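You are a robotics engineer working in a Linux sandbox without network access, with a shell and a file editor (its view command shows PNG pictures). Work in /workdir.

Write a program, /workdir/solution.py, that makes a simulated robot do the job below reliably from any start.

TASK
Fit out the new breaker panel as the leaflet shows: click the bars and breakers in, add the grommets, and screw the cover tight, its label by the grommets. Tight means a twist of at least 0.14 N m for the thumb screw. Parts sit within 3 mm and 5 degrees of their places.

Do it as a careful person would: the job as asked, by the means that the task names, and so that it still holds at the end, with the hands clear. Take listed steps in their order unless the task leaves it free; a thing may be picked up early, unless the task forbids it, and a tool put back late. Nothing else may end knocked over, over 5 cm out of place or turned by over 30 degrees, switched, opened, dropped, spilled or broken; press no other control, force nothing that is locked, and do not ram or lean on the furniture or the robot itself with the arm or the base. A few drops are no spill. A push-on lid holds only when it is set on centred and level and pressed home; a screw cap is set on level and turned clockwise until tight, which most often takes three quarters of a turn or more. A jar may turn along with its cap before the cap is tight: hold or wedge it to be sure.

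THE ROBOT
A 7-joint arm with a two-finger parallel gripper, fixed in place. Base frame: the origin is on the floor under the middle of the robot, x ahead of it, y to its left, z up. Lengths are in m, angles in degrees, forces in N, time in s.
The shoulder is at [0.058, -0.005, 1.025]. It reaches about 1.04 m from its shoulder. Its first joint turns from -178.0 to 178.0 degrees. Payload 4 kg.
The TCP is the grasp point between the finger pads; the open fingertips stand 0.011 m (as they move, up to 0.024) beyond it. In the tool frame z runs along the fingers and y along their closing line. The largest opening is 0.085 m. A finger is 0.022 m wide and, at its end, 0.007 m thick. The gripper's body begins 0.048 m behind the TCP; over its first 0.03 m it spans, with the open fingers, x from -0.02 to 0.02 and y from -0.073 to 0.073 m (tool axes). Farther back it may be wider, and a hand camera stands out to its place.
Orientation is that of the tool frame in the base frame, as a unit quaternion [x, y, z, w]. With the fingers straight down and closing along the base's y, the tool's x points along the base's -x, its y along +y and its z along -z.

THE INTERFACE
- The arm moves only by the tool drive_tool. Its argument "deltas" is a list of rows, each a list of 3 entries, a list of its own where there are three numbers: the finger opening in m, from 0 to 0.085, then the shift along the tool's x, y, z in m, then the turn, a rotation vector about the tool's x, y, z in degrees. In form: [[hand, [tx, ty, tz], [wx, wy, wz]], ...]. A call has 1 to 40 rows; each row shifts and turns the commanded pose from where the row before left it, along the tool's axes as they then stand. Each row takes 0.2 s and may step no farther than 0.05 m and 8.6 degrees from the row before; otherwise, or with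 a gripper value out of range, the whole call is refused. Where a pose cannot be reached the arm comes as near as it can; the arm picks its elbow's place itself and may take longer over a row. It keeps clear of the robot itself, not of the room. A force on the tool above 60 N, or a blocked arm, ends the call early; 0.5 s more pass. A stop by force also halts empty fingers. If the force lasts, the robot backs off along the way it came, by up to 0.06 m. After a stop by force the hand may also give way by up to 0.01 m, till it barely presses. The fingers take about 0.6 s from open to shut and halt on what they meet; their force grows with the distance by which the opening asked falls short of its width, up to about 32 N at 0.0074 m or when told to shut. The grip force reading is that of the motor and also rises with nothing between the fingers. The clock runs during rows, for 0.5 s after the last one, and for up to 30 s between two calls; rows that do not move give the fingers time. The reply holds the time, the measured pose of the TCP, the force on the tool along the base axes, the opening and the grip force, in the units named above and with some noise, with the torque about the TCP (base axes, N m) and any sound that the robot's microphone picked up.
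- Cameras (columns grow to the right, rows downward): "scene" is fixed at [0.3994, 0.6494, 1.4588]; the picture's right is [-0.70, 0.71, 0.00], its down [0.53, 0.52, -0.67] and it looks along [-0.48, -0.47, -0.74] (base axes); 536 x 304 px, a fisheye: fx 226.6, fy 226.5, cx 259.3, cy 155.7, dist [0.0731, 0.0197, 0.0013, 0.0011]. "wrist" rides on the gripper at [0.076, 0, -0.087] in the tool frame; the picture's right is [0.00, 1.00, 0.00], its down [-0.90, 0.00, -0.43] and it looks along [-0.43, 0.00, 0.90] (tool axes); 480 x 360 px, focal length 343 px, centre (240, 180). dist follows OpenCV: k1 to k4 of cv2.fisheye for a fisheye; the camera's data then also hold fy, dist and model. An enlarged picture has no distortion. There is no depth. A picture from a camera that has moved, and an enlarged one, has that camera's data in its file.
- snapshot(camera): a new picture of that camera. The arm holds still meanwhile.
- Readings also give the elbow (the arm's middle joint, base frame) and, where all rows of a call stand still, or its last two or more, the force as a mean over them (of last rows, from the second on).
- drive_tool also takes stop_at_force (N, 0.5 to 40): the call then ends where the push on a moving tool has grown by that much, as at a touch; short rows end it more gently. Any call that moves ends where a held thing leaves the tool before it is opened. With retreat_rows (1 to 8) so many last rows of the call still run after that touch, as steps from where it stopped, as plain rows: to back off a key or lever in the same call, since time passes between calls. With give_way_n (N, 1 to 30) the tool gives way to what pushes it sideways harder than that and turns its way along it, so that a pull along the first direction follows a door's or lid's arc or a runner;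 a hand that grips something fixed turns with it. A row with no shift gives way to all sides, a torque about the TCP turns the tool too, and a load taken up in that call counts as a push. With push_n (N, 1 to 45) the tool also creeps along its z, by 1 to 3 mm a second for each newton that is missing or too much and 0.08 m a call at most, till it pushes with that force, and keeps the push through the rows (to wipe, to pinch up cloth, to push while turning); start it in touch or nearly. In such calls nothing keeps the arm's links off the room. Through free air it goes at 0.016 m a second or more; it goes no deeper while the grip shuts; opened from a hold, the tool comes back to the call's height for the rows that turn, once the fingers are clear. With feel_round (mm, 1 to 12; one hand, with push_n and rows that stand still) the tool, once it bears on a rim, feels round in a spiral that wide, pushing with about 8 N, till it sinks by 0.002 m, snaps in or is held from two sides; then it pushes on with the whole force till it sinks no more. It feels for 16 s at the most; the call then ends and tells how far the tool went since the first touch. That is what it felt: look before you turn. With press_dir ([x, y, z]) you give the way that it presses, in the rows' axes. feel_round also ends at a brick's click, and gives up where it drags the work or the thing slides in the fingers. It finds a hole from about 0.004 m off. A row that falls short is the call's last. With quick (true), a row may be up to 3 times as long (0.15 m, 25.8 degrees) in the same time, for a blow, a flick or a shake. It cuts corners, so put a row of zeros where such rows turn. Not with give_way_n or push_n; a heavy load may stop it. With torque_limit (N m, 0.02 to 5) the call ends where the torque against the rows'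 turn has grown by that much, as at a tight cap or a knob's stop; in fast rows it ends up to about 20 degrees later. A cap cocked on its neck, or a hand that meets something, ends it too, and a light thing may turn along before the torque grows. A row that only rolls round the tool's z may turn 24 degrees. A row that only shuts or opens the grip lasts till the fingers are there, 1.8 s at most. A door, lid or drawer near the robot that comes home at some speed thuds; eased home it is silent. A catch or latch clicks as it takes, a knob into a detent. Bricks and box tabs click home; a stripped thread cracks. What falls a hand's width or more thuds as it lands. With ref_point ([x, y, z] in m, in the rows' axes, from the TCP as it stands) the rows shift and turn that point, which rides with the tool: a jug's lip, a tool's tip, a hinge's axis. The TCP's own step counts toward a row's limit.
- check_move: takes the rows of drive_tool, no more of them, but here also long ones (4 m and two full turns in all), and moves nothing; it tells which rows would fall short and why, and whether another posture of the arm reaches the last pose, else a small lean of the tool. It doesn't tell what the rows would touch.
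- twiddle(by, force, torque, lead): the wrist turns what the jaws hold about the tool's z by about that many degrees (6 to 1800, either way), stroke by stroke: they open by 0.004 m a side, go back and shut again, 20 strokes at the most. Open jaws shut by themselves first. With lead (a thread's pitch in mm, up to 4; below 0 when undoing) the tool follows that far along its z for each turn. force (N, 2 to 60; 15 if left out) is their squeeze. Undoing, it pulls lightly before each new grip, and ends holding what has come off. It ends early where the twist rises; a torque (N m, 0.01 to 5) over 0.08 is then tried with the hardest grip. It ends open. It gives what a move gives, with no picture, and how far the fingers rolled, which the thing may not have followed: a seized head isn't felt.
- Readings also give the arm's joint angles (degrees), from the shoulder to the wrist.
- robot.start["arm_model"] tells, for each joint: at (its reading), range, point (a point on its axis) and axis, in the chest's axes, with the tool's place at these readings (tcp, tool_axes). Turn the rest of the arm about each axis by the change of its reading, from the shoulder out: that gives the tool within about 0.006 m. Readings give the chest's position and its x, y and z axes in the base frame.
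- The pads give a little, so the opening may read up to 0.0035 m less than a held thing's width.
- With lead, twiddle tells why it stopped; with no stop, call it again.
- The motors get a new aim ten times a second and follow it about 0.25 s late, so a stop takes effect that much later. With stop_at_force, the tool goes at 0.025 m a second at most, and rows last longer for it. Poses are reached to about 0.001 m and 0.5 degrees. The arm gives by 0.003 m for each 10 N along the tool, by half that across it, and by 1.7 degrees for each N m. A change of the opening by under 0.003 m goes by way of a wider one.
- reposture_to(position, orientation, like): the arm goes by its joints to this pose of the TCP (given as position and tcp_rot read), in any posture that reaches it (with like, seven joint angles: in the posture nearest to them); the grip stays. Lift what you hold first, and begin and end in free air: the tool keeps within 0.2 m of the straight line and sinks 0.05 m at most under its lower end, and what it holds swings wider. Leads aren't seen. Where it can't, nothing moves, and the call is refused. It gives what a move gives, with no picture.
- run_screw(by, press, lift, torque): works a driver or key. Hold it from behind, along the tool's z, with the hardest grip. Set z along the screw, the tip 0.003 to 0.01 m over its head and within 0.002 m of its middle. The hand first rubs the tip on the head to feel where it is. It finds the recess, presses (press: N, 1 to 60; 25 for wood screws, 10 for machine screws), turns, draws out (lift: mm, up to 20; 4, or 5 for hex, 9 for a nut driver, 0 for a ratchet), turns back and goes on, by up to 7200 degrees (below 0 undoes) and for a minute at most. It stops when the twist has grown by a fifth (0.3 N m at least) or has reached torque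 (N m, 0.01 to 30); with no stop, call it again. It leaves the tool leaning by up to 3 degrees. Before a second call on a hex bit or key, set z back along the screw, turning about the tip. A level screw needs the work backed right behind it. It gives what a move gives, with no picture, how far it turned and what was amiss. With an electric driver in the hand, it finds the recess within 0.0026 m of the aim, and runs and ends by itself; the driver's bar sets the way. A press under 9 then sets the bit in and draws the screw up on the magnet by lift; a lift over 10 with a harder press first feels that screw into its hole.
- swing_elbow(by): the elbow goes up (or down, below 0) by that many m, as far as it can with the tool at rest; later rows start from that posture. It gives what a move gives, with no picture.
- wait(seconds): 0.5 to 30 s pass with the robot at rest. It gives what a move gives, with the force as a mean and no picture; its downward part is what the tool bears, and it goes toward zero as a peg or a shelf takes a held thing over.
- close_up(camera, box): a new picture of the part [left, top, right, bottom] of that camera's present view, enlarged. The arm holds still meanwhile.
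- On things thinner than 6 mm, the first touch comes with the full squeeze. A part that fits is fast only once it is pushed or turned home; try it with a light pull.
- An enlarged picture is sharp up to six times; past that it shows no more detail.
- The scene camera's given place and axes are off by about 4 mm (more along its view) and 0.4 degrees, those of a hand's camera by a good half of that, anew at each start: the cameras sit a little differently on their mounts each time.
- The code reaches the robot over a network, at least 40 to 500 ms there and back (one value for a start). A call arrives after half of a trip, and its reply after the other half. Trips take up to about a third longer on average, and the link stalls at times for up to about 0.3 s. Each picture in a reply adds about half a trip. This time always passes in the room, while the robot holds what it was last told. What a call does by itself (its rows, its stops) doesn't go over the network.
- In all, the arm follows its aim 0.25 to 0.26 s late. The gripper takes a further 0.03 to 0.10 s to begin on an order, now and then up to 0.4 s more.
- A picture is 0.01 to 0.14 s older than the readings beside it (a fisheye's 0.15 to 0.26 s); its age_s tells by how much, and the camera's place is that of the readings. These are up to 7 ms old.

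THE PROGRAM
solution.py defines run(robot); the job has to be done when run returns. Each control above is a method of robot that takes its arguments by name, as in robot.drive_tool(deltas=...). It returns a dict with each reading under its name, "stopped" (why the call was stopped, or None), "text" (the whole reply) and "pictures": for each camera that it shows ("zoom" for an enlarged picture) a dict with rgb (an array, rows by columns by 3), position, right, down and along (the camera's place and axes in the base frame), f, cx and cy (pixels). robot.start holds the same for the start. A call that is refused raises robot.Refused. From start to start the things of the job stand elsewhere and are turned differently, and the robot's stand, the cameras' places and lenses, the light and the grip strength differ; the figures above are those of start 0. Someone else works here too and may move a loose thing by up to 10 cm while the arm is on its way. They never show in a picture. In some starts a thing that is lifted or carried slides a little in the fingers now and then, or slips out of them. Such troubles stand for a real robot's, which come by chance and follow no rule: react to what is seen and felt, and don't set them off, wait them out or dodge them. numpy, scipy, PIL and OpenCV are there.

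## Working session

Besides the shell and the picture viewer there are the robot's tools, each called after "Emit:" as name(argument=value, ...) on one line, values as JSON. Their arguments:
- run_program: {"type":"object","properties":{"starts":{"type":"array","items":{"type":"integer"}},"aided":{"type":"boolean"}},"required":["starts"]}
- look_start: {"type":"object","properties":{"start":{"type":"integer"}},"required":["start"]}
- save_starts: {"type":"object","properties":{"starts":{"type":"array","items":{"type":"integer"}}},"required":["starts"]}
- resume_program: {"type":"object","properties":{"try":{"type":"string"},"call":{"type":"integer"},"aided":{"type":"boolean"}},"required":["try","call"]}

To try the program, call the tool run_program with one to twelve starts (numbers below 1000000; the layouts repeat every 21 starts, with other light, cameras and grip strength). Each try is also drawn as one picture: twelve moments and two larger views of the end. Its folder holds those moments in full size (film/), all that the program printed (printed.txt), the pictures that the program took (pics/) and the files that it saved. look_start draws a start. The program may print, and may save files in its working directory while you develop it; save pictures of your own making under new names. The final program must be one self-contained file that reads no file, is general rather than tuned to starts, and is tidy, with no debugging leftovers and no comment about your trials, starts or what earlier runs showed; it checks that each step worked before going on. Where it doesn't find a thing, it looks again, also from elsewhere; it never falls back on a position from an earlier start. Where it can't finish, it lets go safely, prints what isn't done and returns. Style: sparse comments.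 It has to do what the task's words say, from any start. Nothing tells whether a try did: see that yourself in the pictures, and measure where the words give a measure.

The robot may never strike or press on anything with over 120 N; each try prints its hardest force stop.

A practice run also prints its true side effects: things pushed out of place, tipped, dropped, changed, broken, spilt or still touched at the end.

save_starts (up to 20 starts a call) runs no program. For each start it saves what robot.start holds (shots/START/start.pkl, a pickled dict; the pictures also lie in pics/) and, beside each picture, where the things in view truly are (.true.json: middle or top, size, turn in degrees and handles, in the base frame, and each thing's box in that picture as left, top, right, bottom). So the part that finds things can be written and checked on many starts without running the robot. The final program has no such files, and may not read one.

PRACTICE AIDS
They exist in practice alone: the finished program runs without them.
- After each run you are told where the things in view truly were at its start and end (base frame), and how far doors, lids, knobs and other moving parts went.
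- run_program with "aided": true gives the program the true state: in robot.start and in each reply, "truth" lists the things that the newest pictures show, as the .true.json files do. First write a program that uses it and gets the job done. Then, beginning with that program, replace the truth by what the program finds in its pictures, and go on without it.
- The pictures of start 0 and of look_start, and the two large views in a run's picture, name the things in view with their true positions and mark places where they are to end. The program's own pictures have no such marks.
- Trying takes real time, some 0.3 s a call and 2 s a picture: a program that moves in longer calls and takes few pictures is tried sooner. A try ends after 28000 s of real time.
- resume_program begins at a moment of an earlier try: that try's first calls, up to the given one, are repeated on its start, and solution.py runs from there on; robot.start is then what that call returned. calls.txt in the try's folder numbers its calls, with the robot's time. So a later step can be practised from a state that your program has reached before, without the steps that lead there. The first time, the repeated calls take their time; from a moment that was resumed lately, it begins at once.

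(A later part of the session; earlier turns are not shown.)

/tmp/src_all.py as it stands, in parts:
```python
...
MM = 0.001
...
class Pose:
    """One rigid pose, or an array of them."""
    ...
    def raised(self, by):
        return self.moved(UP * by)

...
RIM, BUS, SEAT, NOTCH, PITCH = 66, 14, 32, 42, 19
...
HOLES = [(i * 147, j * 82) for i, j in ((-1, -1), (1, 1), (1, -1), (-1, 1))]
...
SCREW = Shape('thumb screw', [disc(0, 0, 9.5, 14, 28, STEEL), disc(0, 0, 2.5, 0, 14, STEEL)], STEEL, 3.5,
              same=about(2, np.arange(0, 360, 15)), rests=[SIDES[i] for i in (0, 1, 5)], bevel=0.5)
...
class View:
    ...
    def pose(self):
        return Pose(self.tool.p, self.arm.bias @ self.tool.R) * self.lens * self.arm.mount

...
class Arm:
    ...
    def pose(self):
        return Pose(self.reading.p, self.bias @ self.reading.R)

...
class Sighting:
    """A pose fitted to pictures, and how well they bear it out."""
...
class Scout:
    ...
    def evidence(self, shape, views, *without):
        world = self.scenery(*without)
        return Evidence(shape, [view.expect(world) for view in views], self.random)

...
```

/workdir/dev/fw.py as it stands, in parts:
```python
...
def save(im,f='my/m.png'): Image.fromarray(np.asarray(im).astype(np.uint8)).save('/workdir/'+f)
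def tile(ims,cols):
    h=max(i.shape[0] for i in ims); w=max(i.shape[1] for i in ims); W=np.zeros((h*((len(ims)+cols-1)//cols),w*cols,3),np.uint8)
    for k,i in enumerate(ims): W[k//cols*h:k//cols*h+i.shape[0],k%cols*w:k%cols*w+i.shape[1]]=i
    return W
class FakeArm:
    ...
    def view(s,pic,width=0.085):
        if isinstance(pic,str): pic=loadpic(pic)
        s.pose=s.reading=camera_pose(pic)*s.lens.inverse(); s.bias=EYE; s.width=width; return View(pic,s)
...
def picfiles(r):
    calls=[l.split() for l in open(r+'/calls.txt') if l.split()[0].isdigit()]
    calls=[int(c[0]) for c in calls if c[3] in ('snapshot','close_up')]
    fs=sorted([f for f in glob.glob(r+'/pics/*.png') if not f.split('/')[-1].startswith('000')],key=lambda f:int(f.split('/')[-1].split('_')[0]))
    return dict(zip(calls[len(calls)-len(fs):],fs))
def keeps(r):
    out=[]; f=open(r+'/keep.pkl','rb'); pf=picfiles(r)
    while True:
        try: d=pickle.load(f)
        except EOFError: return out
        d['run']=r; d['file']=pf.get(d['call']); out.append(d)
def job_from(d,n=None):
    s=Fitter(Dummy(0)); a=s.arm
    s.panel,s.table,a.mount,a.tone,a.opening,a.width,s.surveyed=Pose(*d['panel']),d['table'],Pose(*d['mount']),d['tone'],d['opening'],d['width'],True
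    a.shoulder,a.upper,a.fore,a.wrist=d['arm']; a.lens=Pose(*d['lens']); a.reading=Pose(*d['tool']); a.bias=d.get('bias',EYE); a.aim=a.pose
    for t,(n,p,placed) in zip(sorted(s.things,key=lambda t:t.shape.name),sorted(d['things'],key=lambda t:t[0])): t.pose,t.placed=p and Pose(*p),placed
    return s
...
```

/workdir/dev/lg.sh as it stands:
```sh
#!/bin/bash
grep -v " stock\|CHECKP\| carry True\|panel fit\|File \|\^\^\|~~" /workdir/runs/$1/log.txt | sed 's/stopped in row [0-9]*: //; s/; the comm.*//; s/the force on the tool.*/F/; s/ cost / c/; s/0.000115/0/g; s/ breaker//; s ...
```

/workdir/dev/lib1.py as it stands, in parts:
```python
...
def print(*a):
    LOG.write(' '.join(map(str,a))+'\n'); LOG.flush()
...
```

Emit:
run_program(starts=[6,8,12,13,15,16,17,18,20,22])

```text
start 6: the program ran to its end; ended at 1297 s after 577 calls; force stops 0; side effects: none; picture: runs/017_start6/film.png
truly, at the start (base frame, m): cable grommet middle [0.58, 0.137, 0.752], turned 34.0 degrees; cable grommet middle [0.609, 0.052, 0.752], turned -102.0 degrees; cable grommet middle [0.741, -0.026, 0.752], turned -3.0 degrees; panel cover middle [0.878, -0.092, 0.77], turned 44.0 degrees; neutral bar middle [0.459, 0.129, 0.748], turned -41.0 degrees; ground bar middle [0.505, 0.222, 0.748], turned -65.0 degrees; main breaker middle [0.361, 0.254, 0.775], turned 94.0 degrees; double breaker middle [0.298, 0.339, 0.775], turned -114.0 degrees; breaker middle [0.581, 0.503, 0.775], turned 155.0 degrees; breaker middle [0.501, 0.312, 0.775], turned 46.0 degrees; breaker middle [0.286, 0.458, 0.775], turned 100.0 degrees; breaker middle [0.412, 0.385, 0.775], turned 133.0 degrees; breaker middle [0.47, 0.614, 0.775], turned 19.0 degrees; breaker middle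 [0.517, 0.535, 0.775], turned 99.0 degrees; breaker middle [0.607, 0.398, 0.775], turned -152.0 degrees; breaker middle [0.423, 0.334, 0.775], turned -41.0 degrees
truly, at the end (base frame, m): cable grommet middle [0.578, 0.195, 0.794], turned -45.0 degrees; cable grommet middle [0.691, 0.083, 0.794], turned -45.0 degrees; panel cover middle [0.7, 0.204, 0.819], turned -45.0 degrees; main breaker middle [0.633, 0.272, 0.789], turned -45.0 degrees; double breaker middle [0.659, 0.246, 0.789], turned -45.0 degrees; breaker middle [0.68, 0.225, 0.789], turned -46.0 degrees; breaker middle [0.693, 0.212, 0.789], turned -45.0 degrees; breaker middle [0.76, 0.145, 0.789], turned -45.0 degrees; breaker middle [0.72, 0.185, 0.789], turned -45.0 degrees; breaker middle [0.734, 0.172, 0.789], turned -45.0 degrees; breaker middle [0.774, 0.131, 0.789], turned -45.0 degrees; breaker middle [0.707, 0.199, 0.789], turned -44.0 degrees; breaker middle [0.747, 0.158, 0.789], turned -45.0 degrees; thumb screw middle [0.538, 0.251, 0.81], turned -82.0 degrees; thumb screw middle [0.654, 0.367, 0.815], turned 125.0 degrees; thumb screw middle [0.746, 0.043, 0.815], turned -31.0 degrees
failed there is no way to a thumb screw

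start 8: the program ran to its end; ended at 539 s after 315 calls; force stops 0; side effects: none; picture: runs/017_start8/film.png
truly, at the start (base frame, m): cable grommet middle [0.584, 0.14, 0.752], turned 32.0 degrees; cable grommet middle [0.59, 0.079, 0.752], turned 19.0 degrees; cable grommet middle [0.641, 0.115, 0.752], turned 150.0 degrees; panel cover middle [0.856, -0.065, 0.77], turned 38.0 degrees; neutral bar middle [0.391, 0.184, 0.748], turned 137.0 degrees; ground bar middle [0.51, 0.149, 0.748], turned -39.0 degrees; main breaker middle [0.384, 0.299, 0.775], turned -14.0 degrees; double breaker middle [0.198, 0.412, 0.775], turned -131.0 degrees; breaker middle [0.545, 0.513, 0.775], turned -114.0 degrees; breaker middle [0.452, 0.38, 0.775], turned -55.0 degrees; breaker middle [0.269, 0.506, 0.775], turned -23.0 degrees; breaker middle [0.359, 0.449, 0.775], turned -65.0 degrees; breaker middle [0.578, 0.619, 0.775], turned 47.0 degrees; breaker middle [0.47, 0.5, 0.775], turned -144.0 degrees; breaker middle [0.551, 0.407, 0.775], turned 147.0 degrees; breaker middle [0.418, 0.436, 0.775], turned -38.0 degrees
truly, at the end (base frame, m): cable grommet middle [0.542, 0.231, 0.794], turned -45.0 degrees; cable grommet middle [0.599, 0.174, 0.794], turned -45.0 degrees; cable grommet middle [0.641, 0.115, 0.752], turned 150.0 degrees; panel cover middle [0.856, -0.065, 0.77], turned 38.0 degrees; neutral bar middle [0.711, 0.287, 0.78], turned 135.0 degrees; ground bar middle [0.619, 0.195, 0.78], turned -45.0 degrees; main breaker middle [0.597, 0.308, 0.789], turned -45.0 degrees; double breaker middle [0.624, 0.281, 0.789], turned -45.0 degrees; breaker middle [0.644, 0.261, 0.789], turned -45.0 degrees; breaker middle [0.658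, 0.247, 0.789], turned -45.0 degrees; breaker middle [0.725, 0.18, 0.789], turned -45.0 degrees; breaker middle [0.685, 0.221, 0.789], turned -45.0 degrees; breaker middle [0.698, 0.207, 0.789], turned -45.0 degrees; breaker middle [0.739, 0.167, 0.789], turned -45.0 degrees; breaker middle [0.671, 0.234, 0.789], turned -45.0 degrees; breaker middle [0.712, 0.194, 0.789], turned -45.0 degrees
failed there is no grip for the grommet

start 12: the program ran to its end; ended at 138 s after 53 calls; force stops 0; side effects: none; picture: runs/017_start12/film.png
truly, at the start (base frame, m): cable grommet middle [0.591, 0.024, 0.752], turned -135.0 degrees; cable grommet middle [0.608, -0.006, 0.752], turned 33.0 degrees; panel cover middle [0.896, -0.129, 0.764], turned -80.0 degrees; neutral bar middle [0.418, 0.12, 0.748], turned -74.0 degrees; ground bar middle [0.535, 0.132, 0.748], turned -35.0 degrees; main breaker middle [0.344, 0.234, 0.775], turned -174.0 degrees; double breaker middle [0.244, 0.386, 0.775], turned -118.0 degrees; breaker middle [0.584, 0.446, 0.775], turned -40.0 degrees; breaker middle [0.458, 0.259, 0.775], turned -30.0 degrees; breaker middle [0.354, 0.462, 0.775], turned 87.0 degrees; breaker middle [0.401, 0.424, 0.775], turned -45.0 degrees; breaker middle [0.496, 0.619, 0.775], turned -137.0 degrees; breaker middle [0.486, 0.498, 0.775], turned -119.0 degrees; breaker middle [0.498, 0.392, 0.775], turned 167.0 degrees; breaker middle [0.417, 0.339, 0.775], turned -16.0 degrees; thumb screw middle [0.525, -0.021, 0.754], turned -154.0 degrees
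truly, at the end (base frame, m): cable grommet middle [0.591, 0.024, 0.752], turned -135.0 degrees; cable grommet middle [0.661, 0.015, 0.752], turned -63.0 degrees; cable grommet middle [0.608, -0.006, 0.752], turned 33.0 degrees; panel cover middle [0.896, -0.129, 0.764], turned -80.0 degrees; neutral bar middle [0.711, 0.216, 0.78], turned -45.0 degrees; ground bar middle [0.535, 0.132, 0.748], turned -35.0 degrees; main breaker middle [0.344, 0.234, 0.775], turned -174.0 degrees; double breaker middle [0.244, 0.386, 0.775], turned -118.0 degrees; breaker middle [0.584, 0.446, 0.775], turned -40.0 degrees; breaker middle [0.458, 0.259, 0.775], turned -30.0 degrees; breaker middle [0.354, 0.462, 0.775], turned 87.0 degrees; breaker middle [0.401, 0.424, 0.775], turned -45.0 degrees; breaker middle [0.496, 0.619, 0.775], turned -137.0 degrees; breaker middle [0.486, 0.498, 0.775], turned -119.0 degrees; breaker middle [0.498, 0.392, 0.775], turned 167.0 degrees; breaker middle [0.417, 0.339, 0.775], turned -16.0 degrees
failed there is no grip for the ground bar

start 13: the program ran to its end; ended at 137 s after 53 calls; force stops 0; side effects: none; picture: runs/017_start13/film.png
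truly, at the start (base frame, m): cable grommet middle [0.605, 0.075, 0.752], turned 92.0 degrees; cable grommet middle [0.685, -0.11, 0.752], turned -155.0 degrees; panel cover middle [0.951, -0.082, 0.77], turned 42.0 degrees; neutral bar middle [0.49, 0.163, 0.748], turned 125.0 degrees; ground bar middle [0.543, 0.193, 0.748], turned -45.0 degrees; main breaker middle [0.366, 0.245, 0.775], turned -115.0 degrees; double breaker middle [0.251, 0.363, 0.775], turned -62.0 degrees; breaker middle [0.622, 0.469, 0.775], turned -23.0 degrees; breaker middle [0.5, 0.322, 0.775], turned -110.0 degrees; breaker middle [0.335, 0.44, 0.775], turned -44.0 degrees; breaker middle [0.405, 0.398, 0.775], turned -43.0 degrees; breaker middle [0.433, 0.579, 0.775], turned -173.0 degrees; breaker middle [0.546, 0.578, 0.775], turned -58.0 degrees; breaker middle [0.543, 0.407, 0.775], turned 174.0 degrees; breaker middle [0.503, 0.477, 0.775], turned -25.0 degrees; thumb screw middle [0.542, 0.052, 0.754], turned 115.0 degrees
truly, at the end (base frame, m): cable grommet middle [0.605, 0.075, 0.752], turned 92.0 degrees; cable grommet middle [0.685, -0.11, 0.752], turned -155.0 degrees; panel cover middle [0.951, -0.082, 0.77], turned 42.0 degrees; neutral bar middle [0.746, 0.251, 0.78], turned 135.0 degrees; ground bar middle [0.543, 0.193, 0.748], turned -45.0 degrees; main breaker middle [0.366, 0.245, 0.775], turned -115.0 degrees; double breaker middle [0.251, 0.363, 0.775], turned -62.0 degrees; breaker middle [0.622, 0.469, 0.775], turned -23.0 degrees; breaker middle [0.335, 0.44, 0.775], turned -44.0 degrees; breaker middle [0.405, 0.398, 0.775], turned -43.0 degrees; breaker middle [0.433, 0.579, 0.775], turned -173.0 degrees; breaker middle [0.546, 0.578, 0.775], turned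 -58.0 degrees; breaker middle [0.543, 0.407, 0.775], turned 174.0 degrees; breaker middle [0.503, 0.477, 0.775], turned -25.0 degrees; thumb screw middle [0.542, 0.052, 0.754], turned 115.0 degrees; thumb screw middle [0.494, 0.069, 0.754], turned 129.0 degrees
failed there is no grip for the ground bar

start 15: the program ran to its end; ended at 1594 s after 735 calls; force stops 0; side effects: none; picture: runs/017_start15/film.png
truly, at the start (base frame, m): cable grommet middle [0.615, -0.023, 0.752], turned 112.0 degrees; cable grommet middle [0.688, -0.041, 0.752], turned -94.0 degrees; cable grommet middle [0.764, -0.099, 0.752], turned -169.0 degrees; panel cover middle [0.916, -0.166, 0.77], turned 45.0 degrees; neutral bar middle [0.452, 0.055, 0.748], turned 131.0 degrees; ground bar middle [0.558, 0.074, 0.748], turned -29.0 degrees; main breaker middle [0.414, 0.172, 0.775], turned 36.0 degrees; double breaker middle [0.332, 0.387, 0.775], turned -34.0 degrees; breaker middle [0.566, 0.293, 0.775], turned -113.0 degrees; breaker middle [0.509, 0.174, 0.775], turned -46.0 degrees; breaker middle [0.388, 0.31, 0.775], turned -44.0 degrees; breaker middle [0.466, 0.31, 0.775], turned -40.0 degrees; breaker middle [0.543, 0.503, 0.775], turned -71.0 degrees; breaker middle [0.545, 0.403, 0.775], turned 96.0 degrees; breaker middle [0.682, 0.33, 0.775], turned 97.0 degrees; breaker middle [0.492, 0.256, 0.775], turned -47.0 degrees
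truly, at the end (base frame, m): cable grommet middle [0.613, 0.09, 0.794], turned 135.0 degrees; cable grommet middle [0.726, -0.023, 0.794], turned 135.0 degrees; panel cover middle [0.736, 0.099, 0.818], turned -45.0 degrees; main breaker middle [0.668, 0.166, 0.789], turned -45.0 degrees; double breaker middle [0.695, 0.14, 0.789], turned -45.0 degrees; breaker middle [0.715, 0.119, 0.789], turned -45.0 degrees; breaker middle [0.729, 0.106, 0.789], turned -45.0 degrees; breaker middle [0.796, 0.039, 0.789], turned -45.0 degrees; breaker middle [0.756, 0.079, 0.789], turned -45.0 degrees; breaker middle [0.769, 0.066, 0.789], turned -45.0 degrees; breaker middle [0.809, 0.025, 0.789], turned -45.0 degrees; breaker middle [0.742, 0.093, 0.789], turned -45.0 degrees; breaker middle [0.782, 0.052, 0.789], turned -45.0 degrees; thumb screw middle [0.573, 0.145, 0.81], turned 83.0 degrees; thumb screw middle [0.689, 0.261, 0.815], turned 71.0 degrees; thumb screw middle [0.897, 0.053, 0.81], turned -150.0 degrees
failed a thumb screw does not come tight

start 16: the program ran to its end; ended at 990 s after 547 calls; force stops 0; side effects: none; picture: runs/017_start16/film.png
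truly, at the start (base frame, m): cable grommet middle [0.566, 0.078, 0.752], turned -55.0 degrees; cable grommet middle [0.531, 0.123, 0.752], turned 9.0 degrees; cable grommet middle [0.633, 0.013, 0.752], turned -139.0 degrees; panel cover middle [0.831, -0.031, 0.77], turned 51.0 degrees; neutral bar middle [0.36, 0.132, 0.748], turned 122.0 degrees; ground bar middle [0.434, 0.183, 0.748], turned 168.0 degrees; main breaker middle [0.338, 0.273, 0.775], turned -34.0 degrees; double breaker middle [0.206, 0.38, 0.775], turned 34.0 degrees; breaker middle [0.535, 0.58, 0.775], turned 79.0 degrees; breaker middle [0.455, 0.352, 0.775], turned -148.0 degrees; breaker middle [0.2, 0.522, 0.775], turned -122.0 degrees; breaker middle [0.27, 0.487, 0.775], turned 147.0 degrees; breaker middle [0.444, 0.555, 0.775], turned -179.0 degrees; breaker middle [0.453, 0.463, 0.775], turned -31.0 degrees; breaker middle [0.542, 0.448, 0.775], turned -58.0 degrees; breaker middle [0.338, 0.366, 0.775], turned -38.0 degrees
truly, at the end (base frame, m): cable grommet middle [0.563, 0.139, 0.794], turned -45.0 degrees; cable grommet middle [0.507, 0.196, 0.794], turned -45.0 degrees; cable grommet middle [0.62, 0.083, 0.794], turned -45.0 degrees; panel cover middle [0.629, 0.206, 0.819], turned -45.0 degrees; main breaker middle [0.562, 0.272, 0.789], turned -45.0 degrees; double breaker middle [0.589, 0.246, 0.789], turned -45.0 degrees; breaker middle [0.609, 0.225, 0.789], turned -45.0 degrees; breaker middle [0.623, 0.212, 0.789], turned -45.0 degrees; breaker middle [0.69, 0.145, 0.789], turned -45.0 degrees; breaker middle [0.663, 0.172, 0.789], turned -45.0 degrees; breaker middle [0.649, 0.185, 0.789], turned -45.0 degrees; breaker middle [0.676, 0.158, 0.789], turned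 -45.0 degrees; breaker middle [0.636, 0.199, 0.789], turned -45.0 degrees; breaker middle [0.703, 0.131, 0.789], turned -45.0 degrees; thumb screw middle [0.467, 0.251, 0.81], turned 123.0 degrees; thumb screw middle [0.583, 0.367, 0.815], turned 174.0 degrees
failed a thumb screw does not come tight

start 17: the program ran to its end; ended at 407 s after 262 calls; force stops 0; side effects: sub ground is still touched; picture: runs/017_start17/film.png
truly, at the start (base frame, m): cable grommet middle [0.604, 0.101, 0.752], turned -43.0 degrees; cable grommet middle [0.672, 0.057, 0.752], turned -37.0 degrees; panel cover middle [0.88, -0.06, 0.77], turned 45.0 degrees; neutral bar middle [0.418, 0.175, 0.748], turned 171.0 degrees; ground bar middle [0.529, 0.18, 0.748], turned 125.0 degrees; main breaker middle [0.351, 0.274, 0.775], turned -13.0 degrees; double breaker middle [0.288, 0.367, 0.775], turned -158.0 degrees; breaker middle [0.606, 0.439, 0.775], turned 134.0 degrees; breaker middle [0.505, 0.336, 0.775], turned -44.0 degrees; breaker middle [0.361, 0.458, 0.775], turned -93.0 degrees; breaker middle [0.402, 0.389, 0.775], turned -53.0 degrees; breaker middle [0.426, 0.593, 0.775], turned -14.0 degrees; breaker middle [0.623, 0.525, 0.775], turned -58.0 degrees; breaker middle [0.619, 0.383, 0.775], turned -50.0 degrees; breaker middle [0.496, 0.415, 0.775], turned 144.0 degrees; thumb screw middle [0.584, 0.067, 0.754], turned -66.0 degrees
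truly, at the end (base frame, m): cable grommet middle [0.604, 0.101, 0.752], turned -43.0 degrees; cable grommet middle [0.672, 0.057, 0.752], turned -37.0 degrees; panel cover middle [0.88, -0.06, 0.77], turned 45.0 degrees; neutral bar middle [0.746, 0.251, 0.78], turned -45.0 degrees; ground bar middle [0.594, 0.287, 0.946], turned -172.0 degrees; main breaker middle [0.351, 0.274, 0.775], turned -13.0 degrees; double breaker middle [0.288, 0.367, 0.775], turned -158.0 degrees; breaker middle [0.606, 0.439, 0.775], turned 134.0 degrees; breaker middle [0.505, 0.336, 0.775], turned -44.0 degrees; breaker middle [0.361, 0.458, 0.775], turned -93.0 degrees; breaker middle [0.402, 0.389, 0.775], turned -53.0 degrees; breaker middle [0.426, 0.593, 0.775], turned -14.0 degrees; breaker middle [0.623, 0.525, 0.775], turned -58.0 degrees; breaker middle [0.619, 0.383, 0.775], turned -50.0 degrees; breaker middle [0.496, 0.415, 0.775], turned 144.0 degrees; thumb screw middle [0.584, 0.067, 0.754], turned -66.0 degrees
failed the ground bar does not go in

start 18: the program ran to its end; ended at 1345 s after 638 calls; force stops 0; side effects: none; picture: runs/017_start18/film.png
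truly, at the start (base frame, m): cable grommet middle [0.633, -0.042, 0.752], turned 132.0 degrees; cable grommet middle [0.592, 0.045, 0.752], turned 7.0 degrees; cable grommet middle [0.671, -0.067, 0.752], turned -165.0 degrees; panel cover middle [0.845, -0.095, 0.77], turned 45.0 degrees; neutral bar middle [0.422, 0.125, 0.748], turned -51.0 degrees; ground bar middle [0.486, 0.148, 0.748], turned -39.0 degrees; main breaker middle [0.278, 0.254, 0.775], turned -166.0 degrees; double breaker middle [0.234, 0.378, 0.775], turned 127.0 degrees; breaker middle [0.508, 0.33, 0.775], turned -41.0 degrees; breaker middle [0.497, 0.254, 0.775], turned 147.0 degrees; breaker middle [0.344, 0.421, 0.775], turned -19.0 degrees; breaker middle [0.347, 0.208, 0.775], turned 144.0 degrees; breaker middle [0.48, 0.586, 0.775], turned 169.0 degrees; breaker middle [0.505, 0.506, 0.775], turned -73.0 degrees; breaker middle [0.595, 0.385, 0.775], turned 98.0 degrees; breaker middle [0.409, 0.288, 0.775], turned -44.0 degrees
truly, at the end (base frame, m): cable grommet middle [0.599, 0.105, 0.794], turned 135.0 degrees; cable grommet middle [0.543, 0.161, 0.794], turned -45.0 degrees; cable grommet middle [0.656, 0.048, 0.794], turned 135.0 degrees; panel cover middle [0.665, 0.171, 0.818], turned -45.0 degrees; main breaker middle [0.597, 0.237, 0.789], turned -45.0 degrees; double breaker middle [0.624, 0.21, 0.789], turned -45.0 degrees; breaker middle [0.644, 0.19, 0.789], turned -45.0 degrees; breaker middle [0.658, 0.177, 0.789], turned -45.0 degrees; breaker middle [0.725, 0.11, 0.789], turned -45.0 degrees; breaker middle [0.685, 0.15, 0.789], turned -45.0 degrees; breaker middle [0.698, 0.136, 0.789], turned -44.0 degrees; breaker middle [0.739, 0.096, 0.789], turned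 -45.0 degrees; breaker middle [0.671, 0.163, 0.789], turned -45.0 degrees; breaker middle [0.712, 0.123, 0.789], turned -45.0 degrees; thumb screw middle [0.503, 0.216, 0.81], turned -113.0 degrees; thumb screw middle [0.619, 0.332, 0.815], turned -161.0 degrees
failed a thumb screw does not come tight

start 20: the program ran to its end; ended at 818 s after 487 calls; force stops 0; side effects: none; picture: runs/017_start20/film.png
truly, at the start (base frame, m): cable grommet middle [0.365, -0.428, 0.752], turned 171.0 degrees; cable grommet middle [0.372, -0.374, 0.752], turned -96.0 degrees; cable grommet middle [0.327, -0.462, 0.752], turned -2.0 degrees; panel cover middle [0.455, -0.752, 0.77], turned -16.0 degrees; neutral bar middle [0.294, -0.296, 0.748], turned -90.0 degrees; ground bar middle [0.381, -0.238, 0.748], turned -154.0 degrees; main breaker middle [0.287, -0.152, 0.775], turned -114.0 degrees; double breaker middle [0.282, -0.009, 0.775], turned 159.0 degrees; breaker middle [0.566, -0.133, 0.775], turned 109.0 degrees; breaker middle [0.428, -0.155, 0.775], turned -73.0 degrees; breaker middle [0.372, 0.004, 0.775], turned -177.0 degrees; breaker middle [0.433, 0.023, 0.775], turned 156.0 degrees; breaker middle [0.669, -0.021, 0.775], turned -114.0 degrees; breaker middle [0.522, -0.05, 0.775], turned 135.0 degrees; breaker middle [0.592, -0.234, 0.775], turned -149.0 degrees; breaker middle [0.407, -0.093, 0.775], turned -81.0 degrees
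truly, at the end (base frame, m): cable grommet middle [0.397, -0.4, 0.794], turned -90.0 degrees; cable grommet middle [0.397, -0.32, 0.794], turned -90.0 degrees; cable grommet middle [0.396, -0.481, 0.794], turned 90.0 degrees; panel cover middle [0.491, -0.401, 0.818], turned -90.0 degrees; main breaker middle [0.49, -0.305, 0.789], turned -90.0 degrees; double breaker middle [0.49, -0.343, 0.789], turned -89.0 degrees; breaker middle [0.49, -0.372, 0.789], turned -90.0 degrees; breaker middle [0.49, -0.391, 0.789], turned -90.0 degrees; breaker middle [0.49, -0.486, 0.789], turned -90.0 degrees; breaker middle [0.49, -0.448, 0.789], turned -90.0 degrees; breaker middle [0.49, -0.429, 0.789], turned -90.0 degrees; breaker middle [0.49, -0.505, 0.789], turned -90.0 degrees; breaker middle [0.49, -0.41, 0.789], turned -90.0 degrees; breaker middle [0.49, -0.467, 0.789], turned -90.0 degrees; thumb screw middle [0.408, -0.253, 0.815], turned 46.0 degrees; thumb screw middle [0.241, -0.435, 0.754], turned 86.0 degrees
failed there is no grip for the thumb screw

start 22: the program ran to its end; ended at 623 s after 365 calls; force stops 0; side effects: none; picture: runs/017_start22/film.png
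truly, at the start (base frame, m): cable grommet middle [0.404, -0.424, 0.752], turned 68.0 degrees; cable grommet middle [0.428, -0.525, 0.752], turned -112.0 degrees; cable grommet middle [0.424, -0.575, 0.752], turned -76.0 degrees; panel cover middle [0.508, -0.831, 0.764], turned -123.0 degrees; neutral bar middle [0.329, -0.377, 0.748], turned -87.0 degrees; ground bar middle [0.389, -0.299, 0.748], turned -102.0 degrees; main breaker middle [0.353, -0.183, 0.775], turned -92.0 degrees; double breaker middle [0.338, -0.006, 0.775], turned 171.0 degrees; breaker middle [0.71, -0.24, 0.775], turned 119.0 degrees; breaker middle [0.475, -0.225, 0.775], turned -88.0 degrees; breaker middle [0.521, 0.044, 0.775], turned -164.0 degrees; breaker middle [0.529, -0.053, 0.775], turned -129.0 degrees; breaker middle [0.703, -0.104, 0.775], turned -45.0 degrees; breaker middle [0.555, -0.12, 0.775], turned -99.0 degrees; breaker middle [0.603, -0.179, 0.775], turned -73.0 degrees; breaker middle [0.473, -0.179, 0.775], turned -83.0 degrees
truly, at the end (base frame, m): cable grommet middle [0.447, -0.37, 0.794], turned 90.0 degrees; cable grommet middle [0.428, -0.525, 0.752], turned -112.0 degrees; cable grommet middle [0.447, -0.451, 0.794], turned -90.0 degrees; panel cover middle [0.508, -0.831, 0.764], turned -123.0 degrees; neutral bar middle [0.605, -0.45, 0.78], turned -90.0 degrees; ground bar middle [0.475, -0.45, 0.78], turned -90.0 degrees; main breaker middle [0.54, -0.355, 0.789], turned -90.0 degrees; double breaker middle [0.54, -0.393, 0.789], turned -90.0 degrees; breaker middle [0.54, -0.422, 0.789], turned -90.0 degrees; breaker middle [0.54, -0.441, 0.789], turned -90.0 degrees; breaker middle [0.54, -0.536, 0.789], turned -90.0 degrees; breaker middle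 [0.54, -0.498, 0.789], turned -90.0 degrees; breaker middle [0.54, -0.479, 0.789], turned -90.0 degrees; breaker middle [0.54, -0.555, 0.789], turned -90.0 degrees; breaker middle [0.54, -0.46, 0.789], turned -90.0 degrees; breaker middle [0.54, -0.517, 0.789], turned -90.0 degrees
failed there is no grip for the grommet
```

```bash
cd /workdir; for n in 6 15 16 18; do echo "== $n"; grep "EXP\|strokes" runs/017_start$n/log.txt | sed 's/; the comm.*//; s/stopped in row [0-9]*: //' | cut -c1-330; done; echo; grep -A400 "strokes" runs/017_start16/log.txt | grep "stroke \|back\|strokes" | sed 's/0\.000/0/g; s/stopped in row//' | cut -c1-110 | awk 'NR<32 || NR%9<2' | head -60
```

```text
== 6
529 1107/112  strokes 265 [0.0 0.0 39.3] [0.000 0.000 -1.000] 0
552 1222/113  strokes 95 [6.8 0.0 42.7] [-0.500 0.000 -0.866] 0.0733
552 1222/115  strokes 265 [0.0 0.0 39.3] [0.000 0.000 -1.000] 0
560 1239/115 EXP grip force 35.2
561 1240/115 EXP 0.1 0.627 the torque grew by the amount asked
562 1242/116 EXP 0.14 0.873 the torque grew by the amount asked
563 1243/116 EXP 0.18 2 the torque grew by the amount asked
564 1245/116 EXP 0.22 2.62 the torque grew by the amount asked
565 1248/116 EXP 0.26 21.2 the torque grew by the amount asked
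566 1252/116 EXP 0.32 27.4  
567 1254/116 EXP 0.4 27.2  
571 1274/116 EXP twiddle 0.15 t: 1274.2 | position: [0.5372, 0.2516, 0.8357] | tcp_rot: [0.177, 0.984, -0.001, 0.0] | wrist_force: [0.0, -0.7, 0.7] | mean force: [-0.23, -0.03, -0.01] | moment: [0.0, -0.03, 0.0] | gripper_width: 0.0282 | grip_force: 0.0 | joint angles: [8.0, 48.8, -36.2, 82.6, 31.3, 58.9, 108.4] | elbow: [0.3725
572 1288/116 EXP twiddle 0.25 t: 1288.1 | position: [0.5373, 0.2524, 0.8355] | tcp_rot: [0.499, 0.866, 0.002, -0.001] | wrist_force: [0.7, -0.5, 0.1] | mean force: [0.22, -0.01, -0.08] | moment: [0.01, 0.01, 0.04] | gripper_width: 0.0282 | grip_force: 0.1 | joint angles: [12.7, 46.3, -26.6, 82.9, 22.7, 56.1, 75.2] | elbow: [0.35
== 15
530 952/120  strokes 280 [0.0 0.0 39.3] [0.000 0.000 -1.000] 0
567 1121/120  strokes 75 [6.8 0.0 42.7] [-0.500 0.000 -0.866] 0.0733
710 1532/123  strokes 280 [0.0 0.0 39.3] [0.000 0.000 -1.000] 0
718 1546/123 EXP grip force 25.9
719 1547/123 EXP 0.1 3.15 the torque grew by the amount asked
720 1548/123 EXP 0.14 3.9 the torque grew by the amount asked
721 1549/123 EXP 0.18 4.51 the torque grew by the amount asked
722 1553/123 EXP 0.22 28.1  
723 1555/123 EXP 0.26 27.9  
724 1558/123 EXP 0.32 27.7  
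725 1560/123 EXP 0.4 27.4  
729 1577/123 EXP twiddle 0.15 t: 1577.2 | position: [0.5747, 0.1431, 0.8359] | tcp_rot: [0.472, 0.882, -0.002, 0.001] | wrist_force: [0.2, 0.0, -0.5] | mean force: [-0.06, -0.02, 0.08] | moment: [-0.01, 0.01, 0.01] | gripper_width: 0.0286 | grip_force: 0.1 | joint angles: [-10.1, 52.8, -49.0, 83.5, 42.5, 63.3, 76.6] | elbow: [0.
730 1587/123 EXP twiddle 0.25 t: 1586.7 | position: [0.5719, 0.1457, 0.8358] | tcp_rot: [0.999, 0.033, 0.001, 0.0] | wrist_force: [0.2, 0.2, 1.0] | mean force: [0.12, -0.17, -0.16] | moment: [0.0, -0.02, 0.06] | gripper_width: 0.0286 | grip_force: 0.0 | joint angles: [11.5, 42.5, -7.4, 85.2, 6.4, 52.6, -17.0] | elbow: [0.338, 0.
== 16
500 810/106  strokes 260 [0.0 0.0 39.3] [0.000 0.000 -1.000] 0
== 18
486 832/102  strokes 270 [0.0 0.0 39.3] [0.000 0.000 -1.000] 0
513 934/103  strokes 125 [-6.8 0.0 42.7] [0.500 0.000 -0.866] 0.0733
613 1279/106  strokes 270 [0.0 0.0 39.3] [0.000 0.000 -1.000] 0
621 1293/106 EXP grip force 34
622 1294/106 EXP 0.1 0.695 the torque grew by the amount asked
623 1295/106 EXP 0.14 0.511 the torque grew by the amount asked
624 1296/106 EXP 0.18 0.978 the torque grew by the amount asked
625 1297/106 EXP 0.22 1.02 the torque grew by the amount asked
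626 1300/106 EXP 0.26 27.6  
627 1302/106 EXP 0.32 27.7  
628 1304/106 EXP 0.4 27.5  
632 1321/106 EXP twiddle 0.15 t: 1320.9 | position: [0.5022, 0.2159, 0.835] | tcp_rot: [0.114, 0.993, 0.002, -0.001] | wrist_force: [0.6, 1.1, -0.2] | mean force: [0.09, 0.08, 0.0] | moment: [0.0, -0.01, 0.03] | gripper_width: 0.0285 | grip_force: 0.0 | joint angles: [-8.3, 56.4, -64.1, 92.8, 54.3, 66.8, 97.8] | elbow: [0.4001, 
633 1338/106 EXP twiddle 0.25 t: 1337.8 | position: [0.5031, 0.2161, 0.8351] | tcp_rot: [0.915, 0.403, 0.001, -0.004] | wrist_force: [0.1, -0.3, 0.0] | mean force: [0.1, -0.06, -0.08] | moment: [-0.01, -0.03, -0.01] | gripper_width: 0.0285 | grip_force: 0.1 | joint angles: [14.8, 39.7, -17.2, 93.6, 13.9, 48.7, 10.1] | elbow: [0.

500 810/106  strokes 260 [0.0 0.0 39.3] [0 0 -1.000] 0
504 823/106   stroke 260 18.7 [1.3 -2.8 0.8] [0.528 -0.443 -0.307]  
505 828/106   back [-0.172 0.357 -0.407] [0.600 -0.600 -0.800] 
506 832/107   stroke 520 18.4 [1.8 -2.4 0.3] [0.1 -1.3 -0.0]  
507 837/107   back [-0.6 1.3 -1.5] [0.500 0.200 -0.800] 
509 843/107   stroke 780 18.7 [-0.3 -5.8 0.2] [-0.1 -0.8 -1.1]  
510 848/107   back [0.028 0.957 -0.907] [-0.100 -0.100 -0.200] 
511 853/107   stroke 1041 18.6 [2.4 -2.8 1.5] [0.528 -0.743 -0.307]  
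512 857/107   back [-0.9 1.1 -0.1] [-0.1 -1.2 0.6] 
513 862/107   stroke 1301 18.7 [-0.2 -1.9 3.6] [0.528 -0.443 -0.607]  
514 867/107   back [0.5 0.5 -1.7] [0.500 -0.900 0.700] 
515 872/107   stroke 1561 18.8 [1.5 -1.4 4.8] [0.528 -0.443 -0.207]  
516 877/107   back [-1.5 0.2 -1.7] [0.800 0.300 0.500] 
518 883/107   stroke 1822 18.8 [1.2 -2.6 1.5] [0.628 -0.643 -0.307]  
519 888/107   back [-0.8 1.2 -1.1] [0.600 0.100 0.900] 
520 892/107   stroke 2082 18.6 [0.500 -1.000 -0.100] [0.0 -1.1 -0.9]  
521 897/107   back [0.5 1.1 -0.0] [0.100 -0.400 0.700] 
522 902/107   stroke 2342 18.7 [1.5 -1.0 -0.6] [0.328 -0.743 -0.907]  
523 906/107   back [-0.772 -0.343 -0.607] [0.800 -0.100 -0.100] 
524 912/107   stroke 2602 18.6 [3.9 -1.5 -0.4] [1.2 0.5 -1.4]  
525 917/107   back [-1.5 0.4 -0.5] [-0.500 -0.100 0] 
526 922/107   stroke 2862 18.9 [1.4 -2.4 0.3] [0.6 -0.2 -1.4]  
527 927/107   back [-0.372 -0.143 0.093] [-0.300 0.300 -0.500] 
528 931/107   stroke 3122 18.8 [2.7 -3.1 0.1] [0.6 -0.0 -1.3]  
529 937/107   back [0.228 0.357 -0.207] [0.7 1.3 -0.2] 
530 942/107   stroke 3382 19 [0.6 -4.7 -0.8] [-0.3 -1.5 -1.4]  
531 947/107   back [-0.6 1.7 -0.0] [0 -0.700 -0.300] 
532 953/107   stroke 3642 19.1 [2.5 -1.4 0.0] [0.5 0.1 -1.5]  
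533 958/107   back [0.128 -0.243 -0.707] [-0.100 -0.100 0.100] 
534 963/107   stroke 3902 18.9 [1.1 -1.3 4.0] [0.6 -0.3 1.1]  
535 968/107   back [-1.7 0.3 -1.4] [0.200 0 0.300] 
543 985/107 Traceback (most recent call last):
```

```bash
cd /workdir; awk '/strokes/{n++} n==2' runs/017_start18/log.txt | sed 's/0\.000/0/g; s/stopped in row//' | cut -c1-110 | awk 'NR<14 || NR>58' | head -24; awk '/strokes/{n++} n==2' runs/017_start6/log.txt | cut -c1-150 | head; for n in 6 15 16 18 20; do echo "== $n"; dev/lg.sh 017_start$n | awk '/measure cover/{p=1} /strokes/{p=0} p' | grep -v "review\|inspect\| grip" | sed 's/  feel t:.*gripper_width.*|//; s/thumb screw/scr/' | cut -c1-130 > /tmp/l$n.txt; done; cat /tmp/l18.txt
```

```text
513 934/103  strokes 125 [-6.8 0.0 42.7] [0.500 0 -0.866] 0.0733
516 947/103   stroke 125 18.8 [1.0 -2.3 1.8] [-1.007 0.270 0.030]  
517 951/103   back [1.1 0.8 -0.7] [-0.200 0 -0.400] 
518 956/103   stroke 250 18.7 [4.8 -0.5 -0.9] [-0.5 -0.4 -1.8]  
519 960/103   back [-0.068 0.374 -0.670] [-0.400 0.100 0.400] 
520 965/103   stroke 375 19 [2.9 0.0 -0.3] [-0.722 -0.341 -0.670]  
521 969/103   back [-0.5 1.2 0.1] [-0.500 -0.100 -0.400] 
522 970/103   stroke 375 18.7 [0.100 0.200 0.100] [-0.8 0.2 -1.2]  2: the torque g 
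523 972/103   back [0.632 0.774 -0.370] [0 0.500 0.500] 
524 973/103   stroke 375 18.9 [0.600 -0.500 0.100] [-0.691 -0.018 0.130]  2: the torque g 
525 975/103   back [-0.668 -0.226 -0.870] [-1.3 0.0 -0.2] 
526 979/103   stroke 501 18.9 [-0.2 -2.5 2.5] [0.2 -1.3 1.0]  
527 984/103   back [0.2 1.5 -2.8] [-0.100 0.600 -0.100] 
592 1208/103   back [0.3 2.2 -3.4] [-0.200 0.100 0.100] 
594 1214/103   stroke 3378 18.7 [0.7 2.4 0.4] [-1.4 0.8 -0.2]  
595 1218/103   back [1.7 0.1 -1.7] [-0.6 0.2 -1.5] 
598 1228/103   stroke 3503 18.1 [-2.9 0.9 3.3] [-1.009 0.368 0.430]  
599 1233/103   back [1.2 0.2 -1.1] [-0.200 0.100 0.400] 
600 1238/103   stroke 3628 18.6 [-2.7 1.1 2.9] [-0.685 0.085 -0.070]  
601 1243/103   back [-0.4 0.2 -3.4] [0.100 0.800 -1.000] 
603 1249/103   stroke 3753 18.6 [-1.2 0.7 3.0] [-0.654 -0.093 0.330]  
604 1254/103   back [-0.2 0.1 -2.9] [-0.700 0 -0.300] 
607 1261/103   stroke 3878 18.8 [-1.1 -2.0 1.3] [-1.0 0.4 1.2]  
608 1266/103   back [1.4 0.2 -2.5] [0 -0.300 -0.400] 
552 1222/113  strokes 95 [6.8 0.0 42.7] [-0.500 0.000 -0.866] 0.0733
552 1222/114 Traceback (most recent call last):
  File "solution.py", line 1813, in run
    s.fit_out(); print('done')
    ~~~~~~~~~^^
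  File "solution.py", line 1776, in fit_out
    self.tighten(seat)
    ~~~~~~~~~~~~^^^^^^
  File "solution.py", line 1742, in tighten
    raise Failure('there is no way to a thumb screw')
== 6
== 15
== 16
== 18
== 20
375 651/84  measure cover 0.939 0.976 0.768 [0.025 0.095 -0.092] [-0.033 0.127 -0.002]
375 651/88 move cover final c1.31 w 0.008 hold [-4.3 52.0 29.9] [0.259 0 -0.966] lean 15 15
385 675/89  in hand cover 0.404 0.856 [-0.104 0.106 -0.703] [1.1 0.2 -0.0]
392 684/89  lower [0.163 0.661 0.301] [-1.1 -0.5 -2.3]  F
399 694/90  measure cover 0.904 0.431 0.736 [0.2 1.1 1.0] [-0.012 0.240 0.065]
399 694/90  holes [0.3 1.0 1.6 0.1 1.3 0.3 0.3 1.3 0.4 0.1 1.0 1.6]
400 696/92 move scr final c0.207 w 0.019 hold [4.8 -1.3 39.3] [0 0 -1.0] lean 0 0
411 715/93  in hand scr 0.702 0.707 [0.081 -0.081 -0.022] [0 -0.025 0]
418 724/93  lower [0.1 1.1 5.7] [0.1 -0.5 -0.5]  F
419 731/93   feel t: 730.9 | position: [0.5028, 0.2212, 0.8416] | tcp_rot: [0.71, -0.705, -0.004, 0.004] | wrist_force: [0.2, 0.7,
419 731/93  felt [-0.838 -0.393 0.898] [-0.5 -0.0 2.7] 
423 735/93  verify 0.736 -0.0614 0.328 [0.057 0.250 0.934] [-0.419 -0.009 0.002]
424 737/94 move scr final c1.04 w 0.019 hold [-10.2 2.7 40.9] [0.250 -0.067 -0.966] lean 15 15
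435 757/95  in hand scr 0.812 0.884 [-0.7 -1.1 -5.4] [0 0.184 0]
440 764/95  lower [0.384 -0.166 0.516] [-0.5 0.5 -0.3]  F
444 768/95  verify 0.749 0.104 0.651 [-0.0 0.0 -1.6] [-0.007 -0.085 0]
445 769/97 move scr final c0.329 w 0.019 hold [2.5 -4.3 43.3] [0 0 -1.0] lean 0 0
455 786/97  in hand scr 0.606 0.675 [-0.136 0.138 0.180] [0 0.084 0]
462 795/97  lower [-0.734 -0.375 -0.659] [0.5 -0.9 0.2]  F
466 800/97  verify 0.87 0994 0.45 [0.005 0.195 0.941] [-0.306 0.070 0.004]
467 801/99 move scr final c0.389 w 0.019 hold [4.3 2.5 41.3] [0 0 -1.0] lean 0 0
477 821/100  in hand scr 0.672 0.729 [0.186 -0.326 0.089] [0 0.094 0]
481 827/100  lower [-0.769 0.178 0.448] [1.6 1.9 -0.1]  F
485 831/100  verify 0.841 0.162 0.487 [-0.054 -0.130 0.502] [0.202 -0.066 0.009]
```

```bash
cd /workdir/dev; cat > t29.py <<'EOF'
from fw import *
ims=[]
for n in (18,15):
    r=f'/workdir/runs/017_start{n}'; d=keeps(r)[-1]; s=job_from(d); pf=picfiles(r)
    fa=FakeArm(); fa.mount=s.arm.mount; fa.tone=s.arm.tone
    vs=[fa.view(pf[k],0.035) for k in sorted(pf)[-2:]]; fa.bias=s.arm.bias
    scr=[t for t in s.things if t.shape is SCREW]
    for x,y in HOLES:
        p=s.panel*Pose(np.array([x,y,RIM-8.5])*MM); ev=s.evidence(SCREW,vs,*scr)
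        out=[]
        for dz in (-2.5,0,2.5):
            q=Sighting(ev,p.raised(dz*MM),(0.0007,0.0007,0.002,1e-4,1e-4,1e-4),(2,1.5,1,0.7)); out.append((round(q.fit,2),round((q.pose.p[2]-s.panel.p[2])/MM-RIM,1)))
        print(n,x,y,np.array(out).ravel())
    ims+=[v.rgb for v in vs]
save(tile(ims,2))
EOF
OMP_NUM_THREADS=1 python3 t29.py; cd ..; awk '/strokes/{n++} n==2' runs/017_start18/log.txt | grep "stroke " | awk '{printf "%s(%s %s %s) ", $4,$6,$7,$8}'; echo; awk '/strokes/{n++} n==2' runs/017_start15/log.txt | grep "stroke " | awk '{printf "%s(%s) ", $4,$8}'; echo;  for n in 6 15 18; do awk '/strokes/{n++} n==1' runs/017_start$n/log.txt | grep "stroke " | awk '{printf "%s%s ", $4,(NF>12?"!":"")}'; echo; done
```

```text
18 -147 -82 [  0.76 -11.3    0.33  -8.5    0.75  -6.  ]
18 147 82 [  0.84 -10.3    0.78  -8.7    0.71  -6.4 ]
18 147 -82 [  0.7  -10.9    0.7   -8.6    0.77  -5.6 ]
18 -147 82 [  0.56 -10.6    0.59  -8.5    0.73  -5.6 ]
15 -147 -82 [  0.  -11.    0.   -8.5   0.   -6. ]
15 147 82 [  0.74 -10.6    0.73  -8.6    0.68  -6.6 ]
15 147 -82 [  0.67 -10.8    0.68  -8.6    0.73  -5.2 ]
15 -147 82 [  0.54 -10.3    0.73  -7.5    0.78  -6.  ]
125([1.0 -2.3 1.8]) 250([4.8 -0.5 -0.9]) 375([2.9 0.0 -0.3]) 375([0.100 0.200 0.100]) 375([0.600 -0.500 0.100]) 501([-0.2 -2.5 2.5]) 626([4.1 -1.6 0.0]) 751([-0.6 -2.3 0.1]) 876([4.3 -0.4 0.2]) 876([0.100 1.000 -0.100]) 1001([0.4 1.6 2.8]) 1126([-2.3 -1.7 3.2]) 1252([-4.5 -1.4 3.2]) 1377([-0.7 -0.3 1.6]) 1502([0.900 0.400 0.000]) 1627([1.0 2.0 0.9]) 1753([2.0 -0.3 1.8]) 1878([4.1 1.0 0.4]) 2003([-0.5 2.7 1.0]) 2128([-3.0 -2.5 2.6]) 2253([-2.8 0.6 2.6]) 2378([-2.0 -1.1 0.5]) 2503([-3.5 -0.8 2.5]) 2628([-1.3 -1.1 1.4]) 2753([-1.9 -0.1 2.8]) 2878([-2.7 0.0 3.4]) 3003([0.7 1.9 0.9]) 3128([-1.0 -1.7 1.9]) 3253([-2.6 -3.0 1.9])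 3378([0.7 2.4 0.4]) 3503([-2.9 0.9 3.3]) 3628([-2.7 1.1 2.9]) 3753([-1.2 0.7 3.0]) 3878([-1.1 -2.0 1.3]) 4002([-2.6 -1.8 2.4]) 
75(-0.2]) 150(0.3]) 225(-0.3]) 300(1.8]) 375(-0.4]) 450(-0.7]) 525(2.7]) 600(1.7]) 675(1.2]) 750(0.5]) 825(3.0]) 900(1.0]) 975(-0.1]) 1050(0.3]) 1125(1.3]) 1200(0.2]) 1200(0.100]) 1275(1.8]) 1350(1.5]) 1425(-0.700]) 1500(-0.2]) 1575(2.1]) 1650(1.5]) 1725(0.8]) 1800(2.0]) 1875(0.9]) 1950(0.8]) 2025(4.3]) 2100(-0.8]) 2175(0.9]) 2251(-0.5]) 2325(1.8]) 2400(0.9]) 2475(1.8]) 2550(0.5]) 2625(-0.3]) 2699(0.4]) 2774(-0.5]) 2849(0.0]) 2924(1.9]) 3000(0.0]) 3075(0.3]) 3150(-0.3]) 3225(1.9]) 3225(-0.5]) 3300(2.6]) 3375(1.3]) 3450(0.7]) 3525(0.9]) 3600(0.300]) 3675(0.8]) 3750(1.6]) 3825(-0.1]) 3899(-0.8]) 3974(0.5]) 4049(-0.1]) 
265 530 795 1060 1325 1591 1856 2121 2303! 2375! 
270 540 810 1080 1351 1621 1891 2162 2432 2702 2972 3242 3513 3513! 3783 3798! 
270 540 810 1080 1350 1621 1891 1919! 2188! 
```

View /workdir/my/m.png

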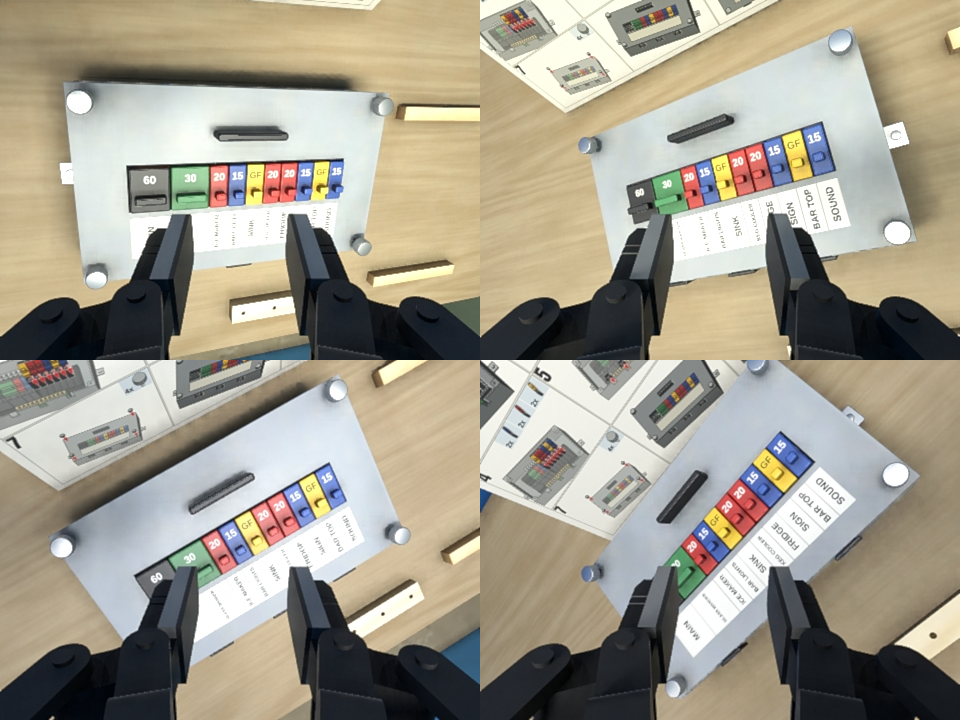

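```bash
cd /workdir; grep -H "DROP\|MISHAP" runs/017*/log.txt | sed 's/runs.017_//; s/.log.txt//' | cut -c1-130; echo; dev/lg.sh 017_start17 | awk '/move ground/{p=1} p' | sed 's/  feel t:.*//' | cut -c1-120 | head -34; grep -h " feel " runs/017_start18/log.txt | wc -l; grep -c "lower" runs/017*/log.txt | tr '\n' ' '; grep -c " felt" runs/017*/log.txt | tr '\n' ' '
```

```text
start15:102 208/44  DROP double breaker [-462.3 -76.6 112.4] 0.033 
start15:103 209/44 MISHAP the double breaker slipped out of the fingers
start15:114 229/50 MISHAP the double breaker is not where it was
start15:229 435/72  DROP red breaker [-501.2 25.5 54.2] 0.0332 
start15:230 436/72 MISHAP the red breaker slipped out of the fingers
start15:247 466/79  DROP red breaker [-387.7 19.6 124.1] 0.0332 
start15:248 468/79 MISHAP the red breaker slipped out of the fingers
start16:317 525/71 MISHAP the grommet was missed
start18:146 276/55  DROP blue breaker [-178.1 -57.4 136.0] 0.0333 
start18:147 277/55 MISHAP the blue breaker slipped out of the fingers
start20:401 680/78 MISHAP the thumb screw was missed
start6:81 197/43 MISHAP the main breaker was missed
start6:185 405/63  DROP yellow breaker [-177.2 65.4 137.9] 0.0331 
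start6:186 407/63 MISHAP the yellow breaker slipped out of the fingers

127 236/77 move ground bar final c6.73 w 0.012 hold [-62.9 0.0 32.9] [0.259 0 -0.966] lean 15 15
129 246/78  inspect ground bar 0.787 0.808 0.336 [-0.9 1.2 -0.0] 0.0426
129 246/78  review grommet 1 0.685 0.906 0.872 0.508 [0.218 -0.127 0]
129 246/78  review thumb screw 1 0.185 0.663 0.592 0.293 [-0.168 0.252 0]
133 252/78  grip True 11.8 [-0.135 0.479 0.947] [-0.060 0.290 0.190]
136 257/78  in hand ground bar 0.625 0.636 [0.102 -0.002 -0.112] [0 -0.090 0]
139 261/78  lower [-0.195 0.378 0.039] [-0.2 0 0.9]  F
140 263/78  lower [-0.320 0.636 -0.060] [0 0.2 0.2]  F
141 264/78  pull False [-0.8 0.6 -1.3] 
144 266/78  in hand ground bar 0.619 0.634 [0.186 -0.001 -0.182] [0.001 -0.179 0.002]
151 274/78  lower [0.682 0.948 0.187] [-0.6 -0.4 -0.3]  F
152 276/78  lower [1.3 1.6 0.2] [-0.4 -0.6 1.5]  F
153 277/78  pull False [0.4 -1.0 -1.9] 
158 283/79  lower [0.904 0.503 0.003] [1.0 -0.3 -0.3]  F
159 284/79  lower [1.6 1.6 -0.1] [-4.7 -1.6 18.7]  
160 286/79  pull False [-1.2 0.7 8.8] 
167 294/79  lower [-0.762 0.778 -0.059] [-0.9 -0.1 0.3]  F
168 295/79  lower [-0.656 0.959 -0.058] [-5.8 -1.9 18.1]  
169 297/79  pull False [-1.2 -0.5 8.2] 
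172 299/79  in hand ground bar 0.684 0.703 [-0.1 0.0 -8.8] [0 0.103 0]
176 304/79  lower [0.6 1.1 -0.4] [-2.1 0.0 8.3]  
177 305/79  lower [1.2 1.5 -2.9] [-6.9 -3.9 23.8]  
178 307/79  pull False [-6.0 -2.3 15.9] 
186 316/79  lower [-0.3 0.5 -3.3] [-0.2 0.7 3.8]  
187 317/79  lower [-0.2 0.7 -3.5] [-5.7 -0.9 18.1]  
188 318/79  pull False [-0.8 0.3 7.7] 
196 327/79  lower [1.6 1.3 -3.1] [-1.9 0.3 7.1]  
197 329/79  lower [1.6 1.4 -3.0] [-9.0 -0.9 20.8]  
198 330/79  pull False [-2.6 0.2 11.5] 
202 335/79  lower [-1.1 0.3 -3.2] [1.1 0.8 6.0]  
203 336/79  lower [-1.0 0.3 -3.2] [-2.7 0.9 19.7]  
204 338/79  pull False [-0.7 0.4 10.4] 
207 340/79  in hand ground bar 0.414 0.555 [-0.1 -0.0 -5.8] [0.001 0.110 0.002]
211 345/79  lower [0.9 0.3 -8.3] [0.5 1.1 -2.8]  
1
runs/017_start12/log.txt:1 runs/017_start13/log.txt:1 runs/017_start15/log.txt:21 runs/017_start16/log.txt:21 runs/017_start17/log.txt:34 runs/017_start18/log.txt:20 runs/017_start20/log.txt:20 runs/017_start22/log.txt:16 runs/017_start6/log.txt:22 runs/017_start8/log.txt:14 runs/017_start12/log.txt:0 runs/017_start13/log.txt:0 runs/017_start15/log.txt:0 runs/017_start16/log.txt:1 runs/017_start17/log.txt:0 runs/017_start18/log.txt:1 runs/017_start20/log.txt:5 runs/017_start22/log.txt:0 runs/017_start6/log.txt:2 runs/017_start8/log.txt:0 
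```

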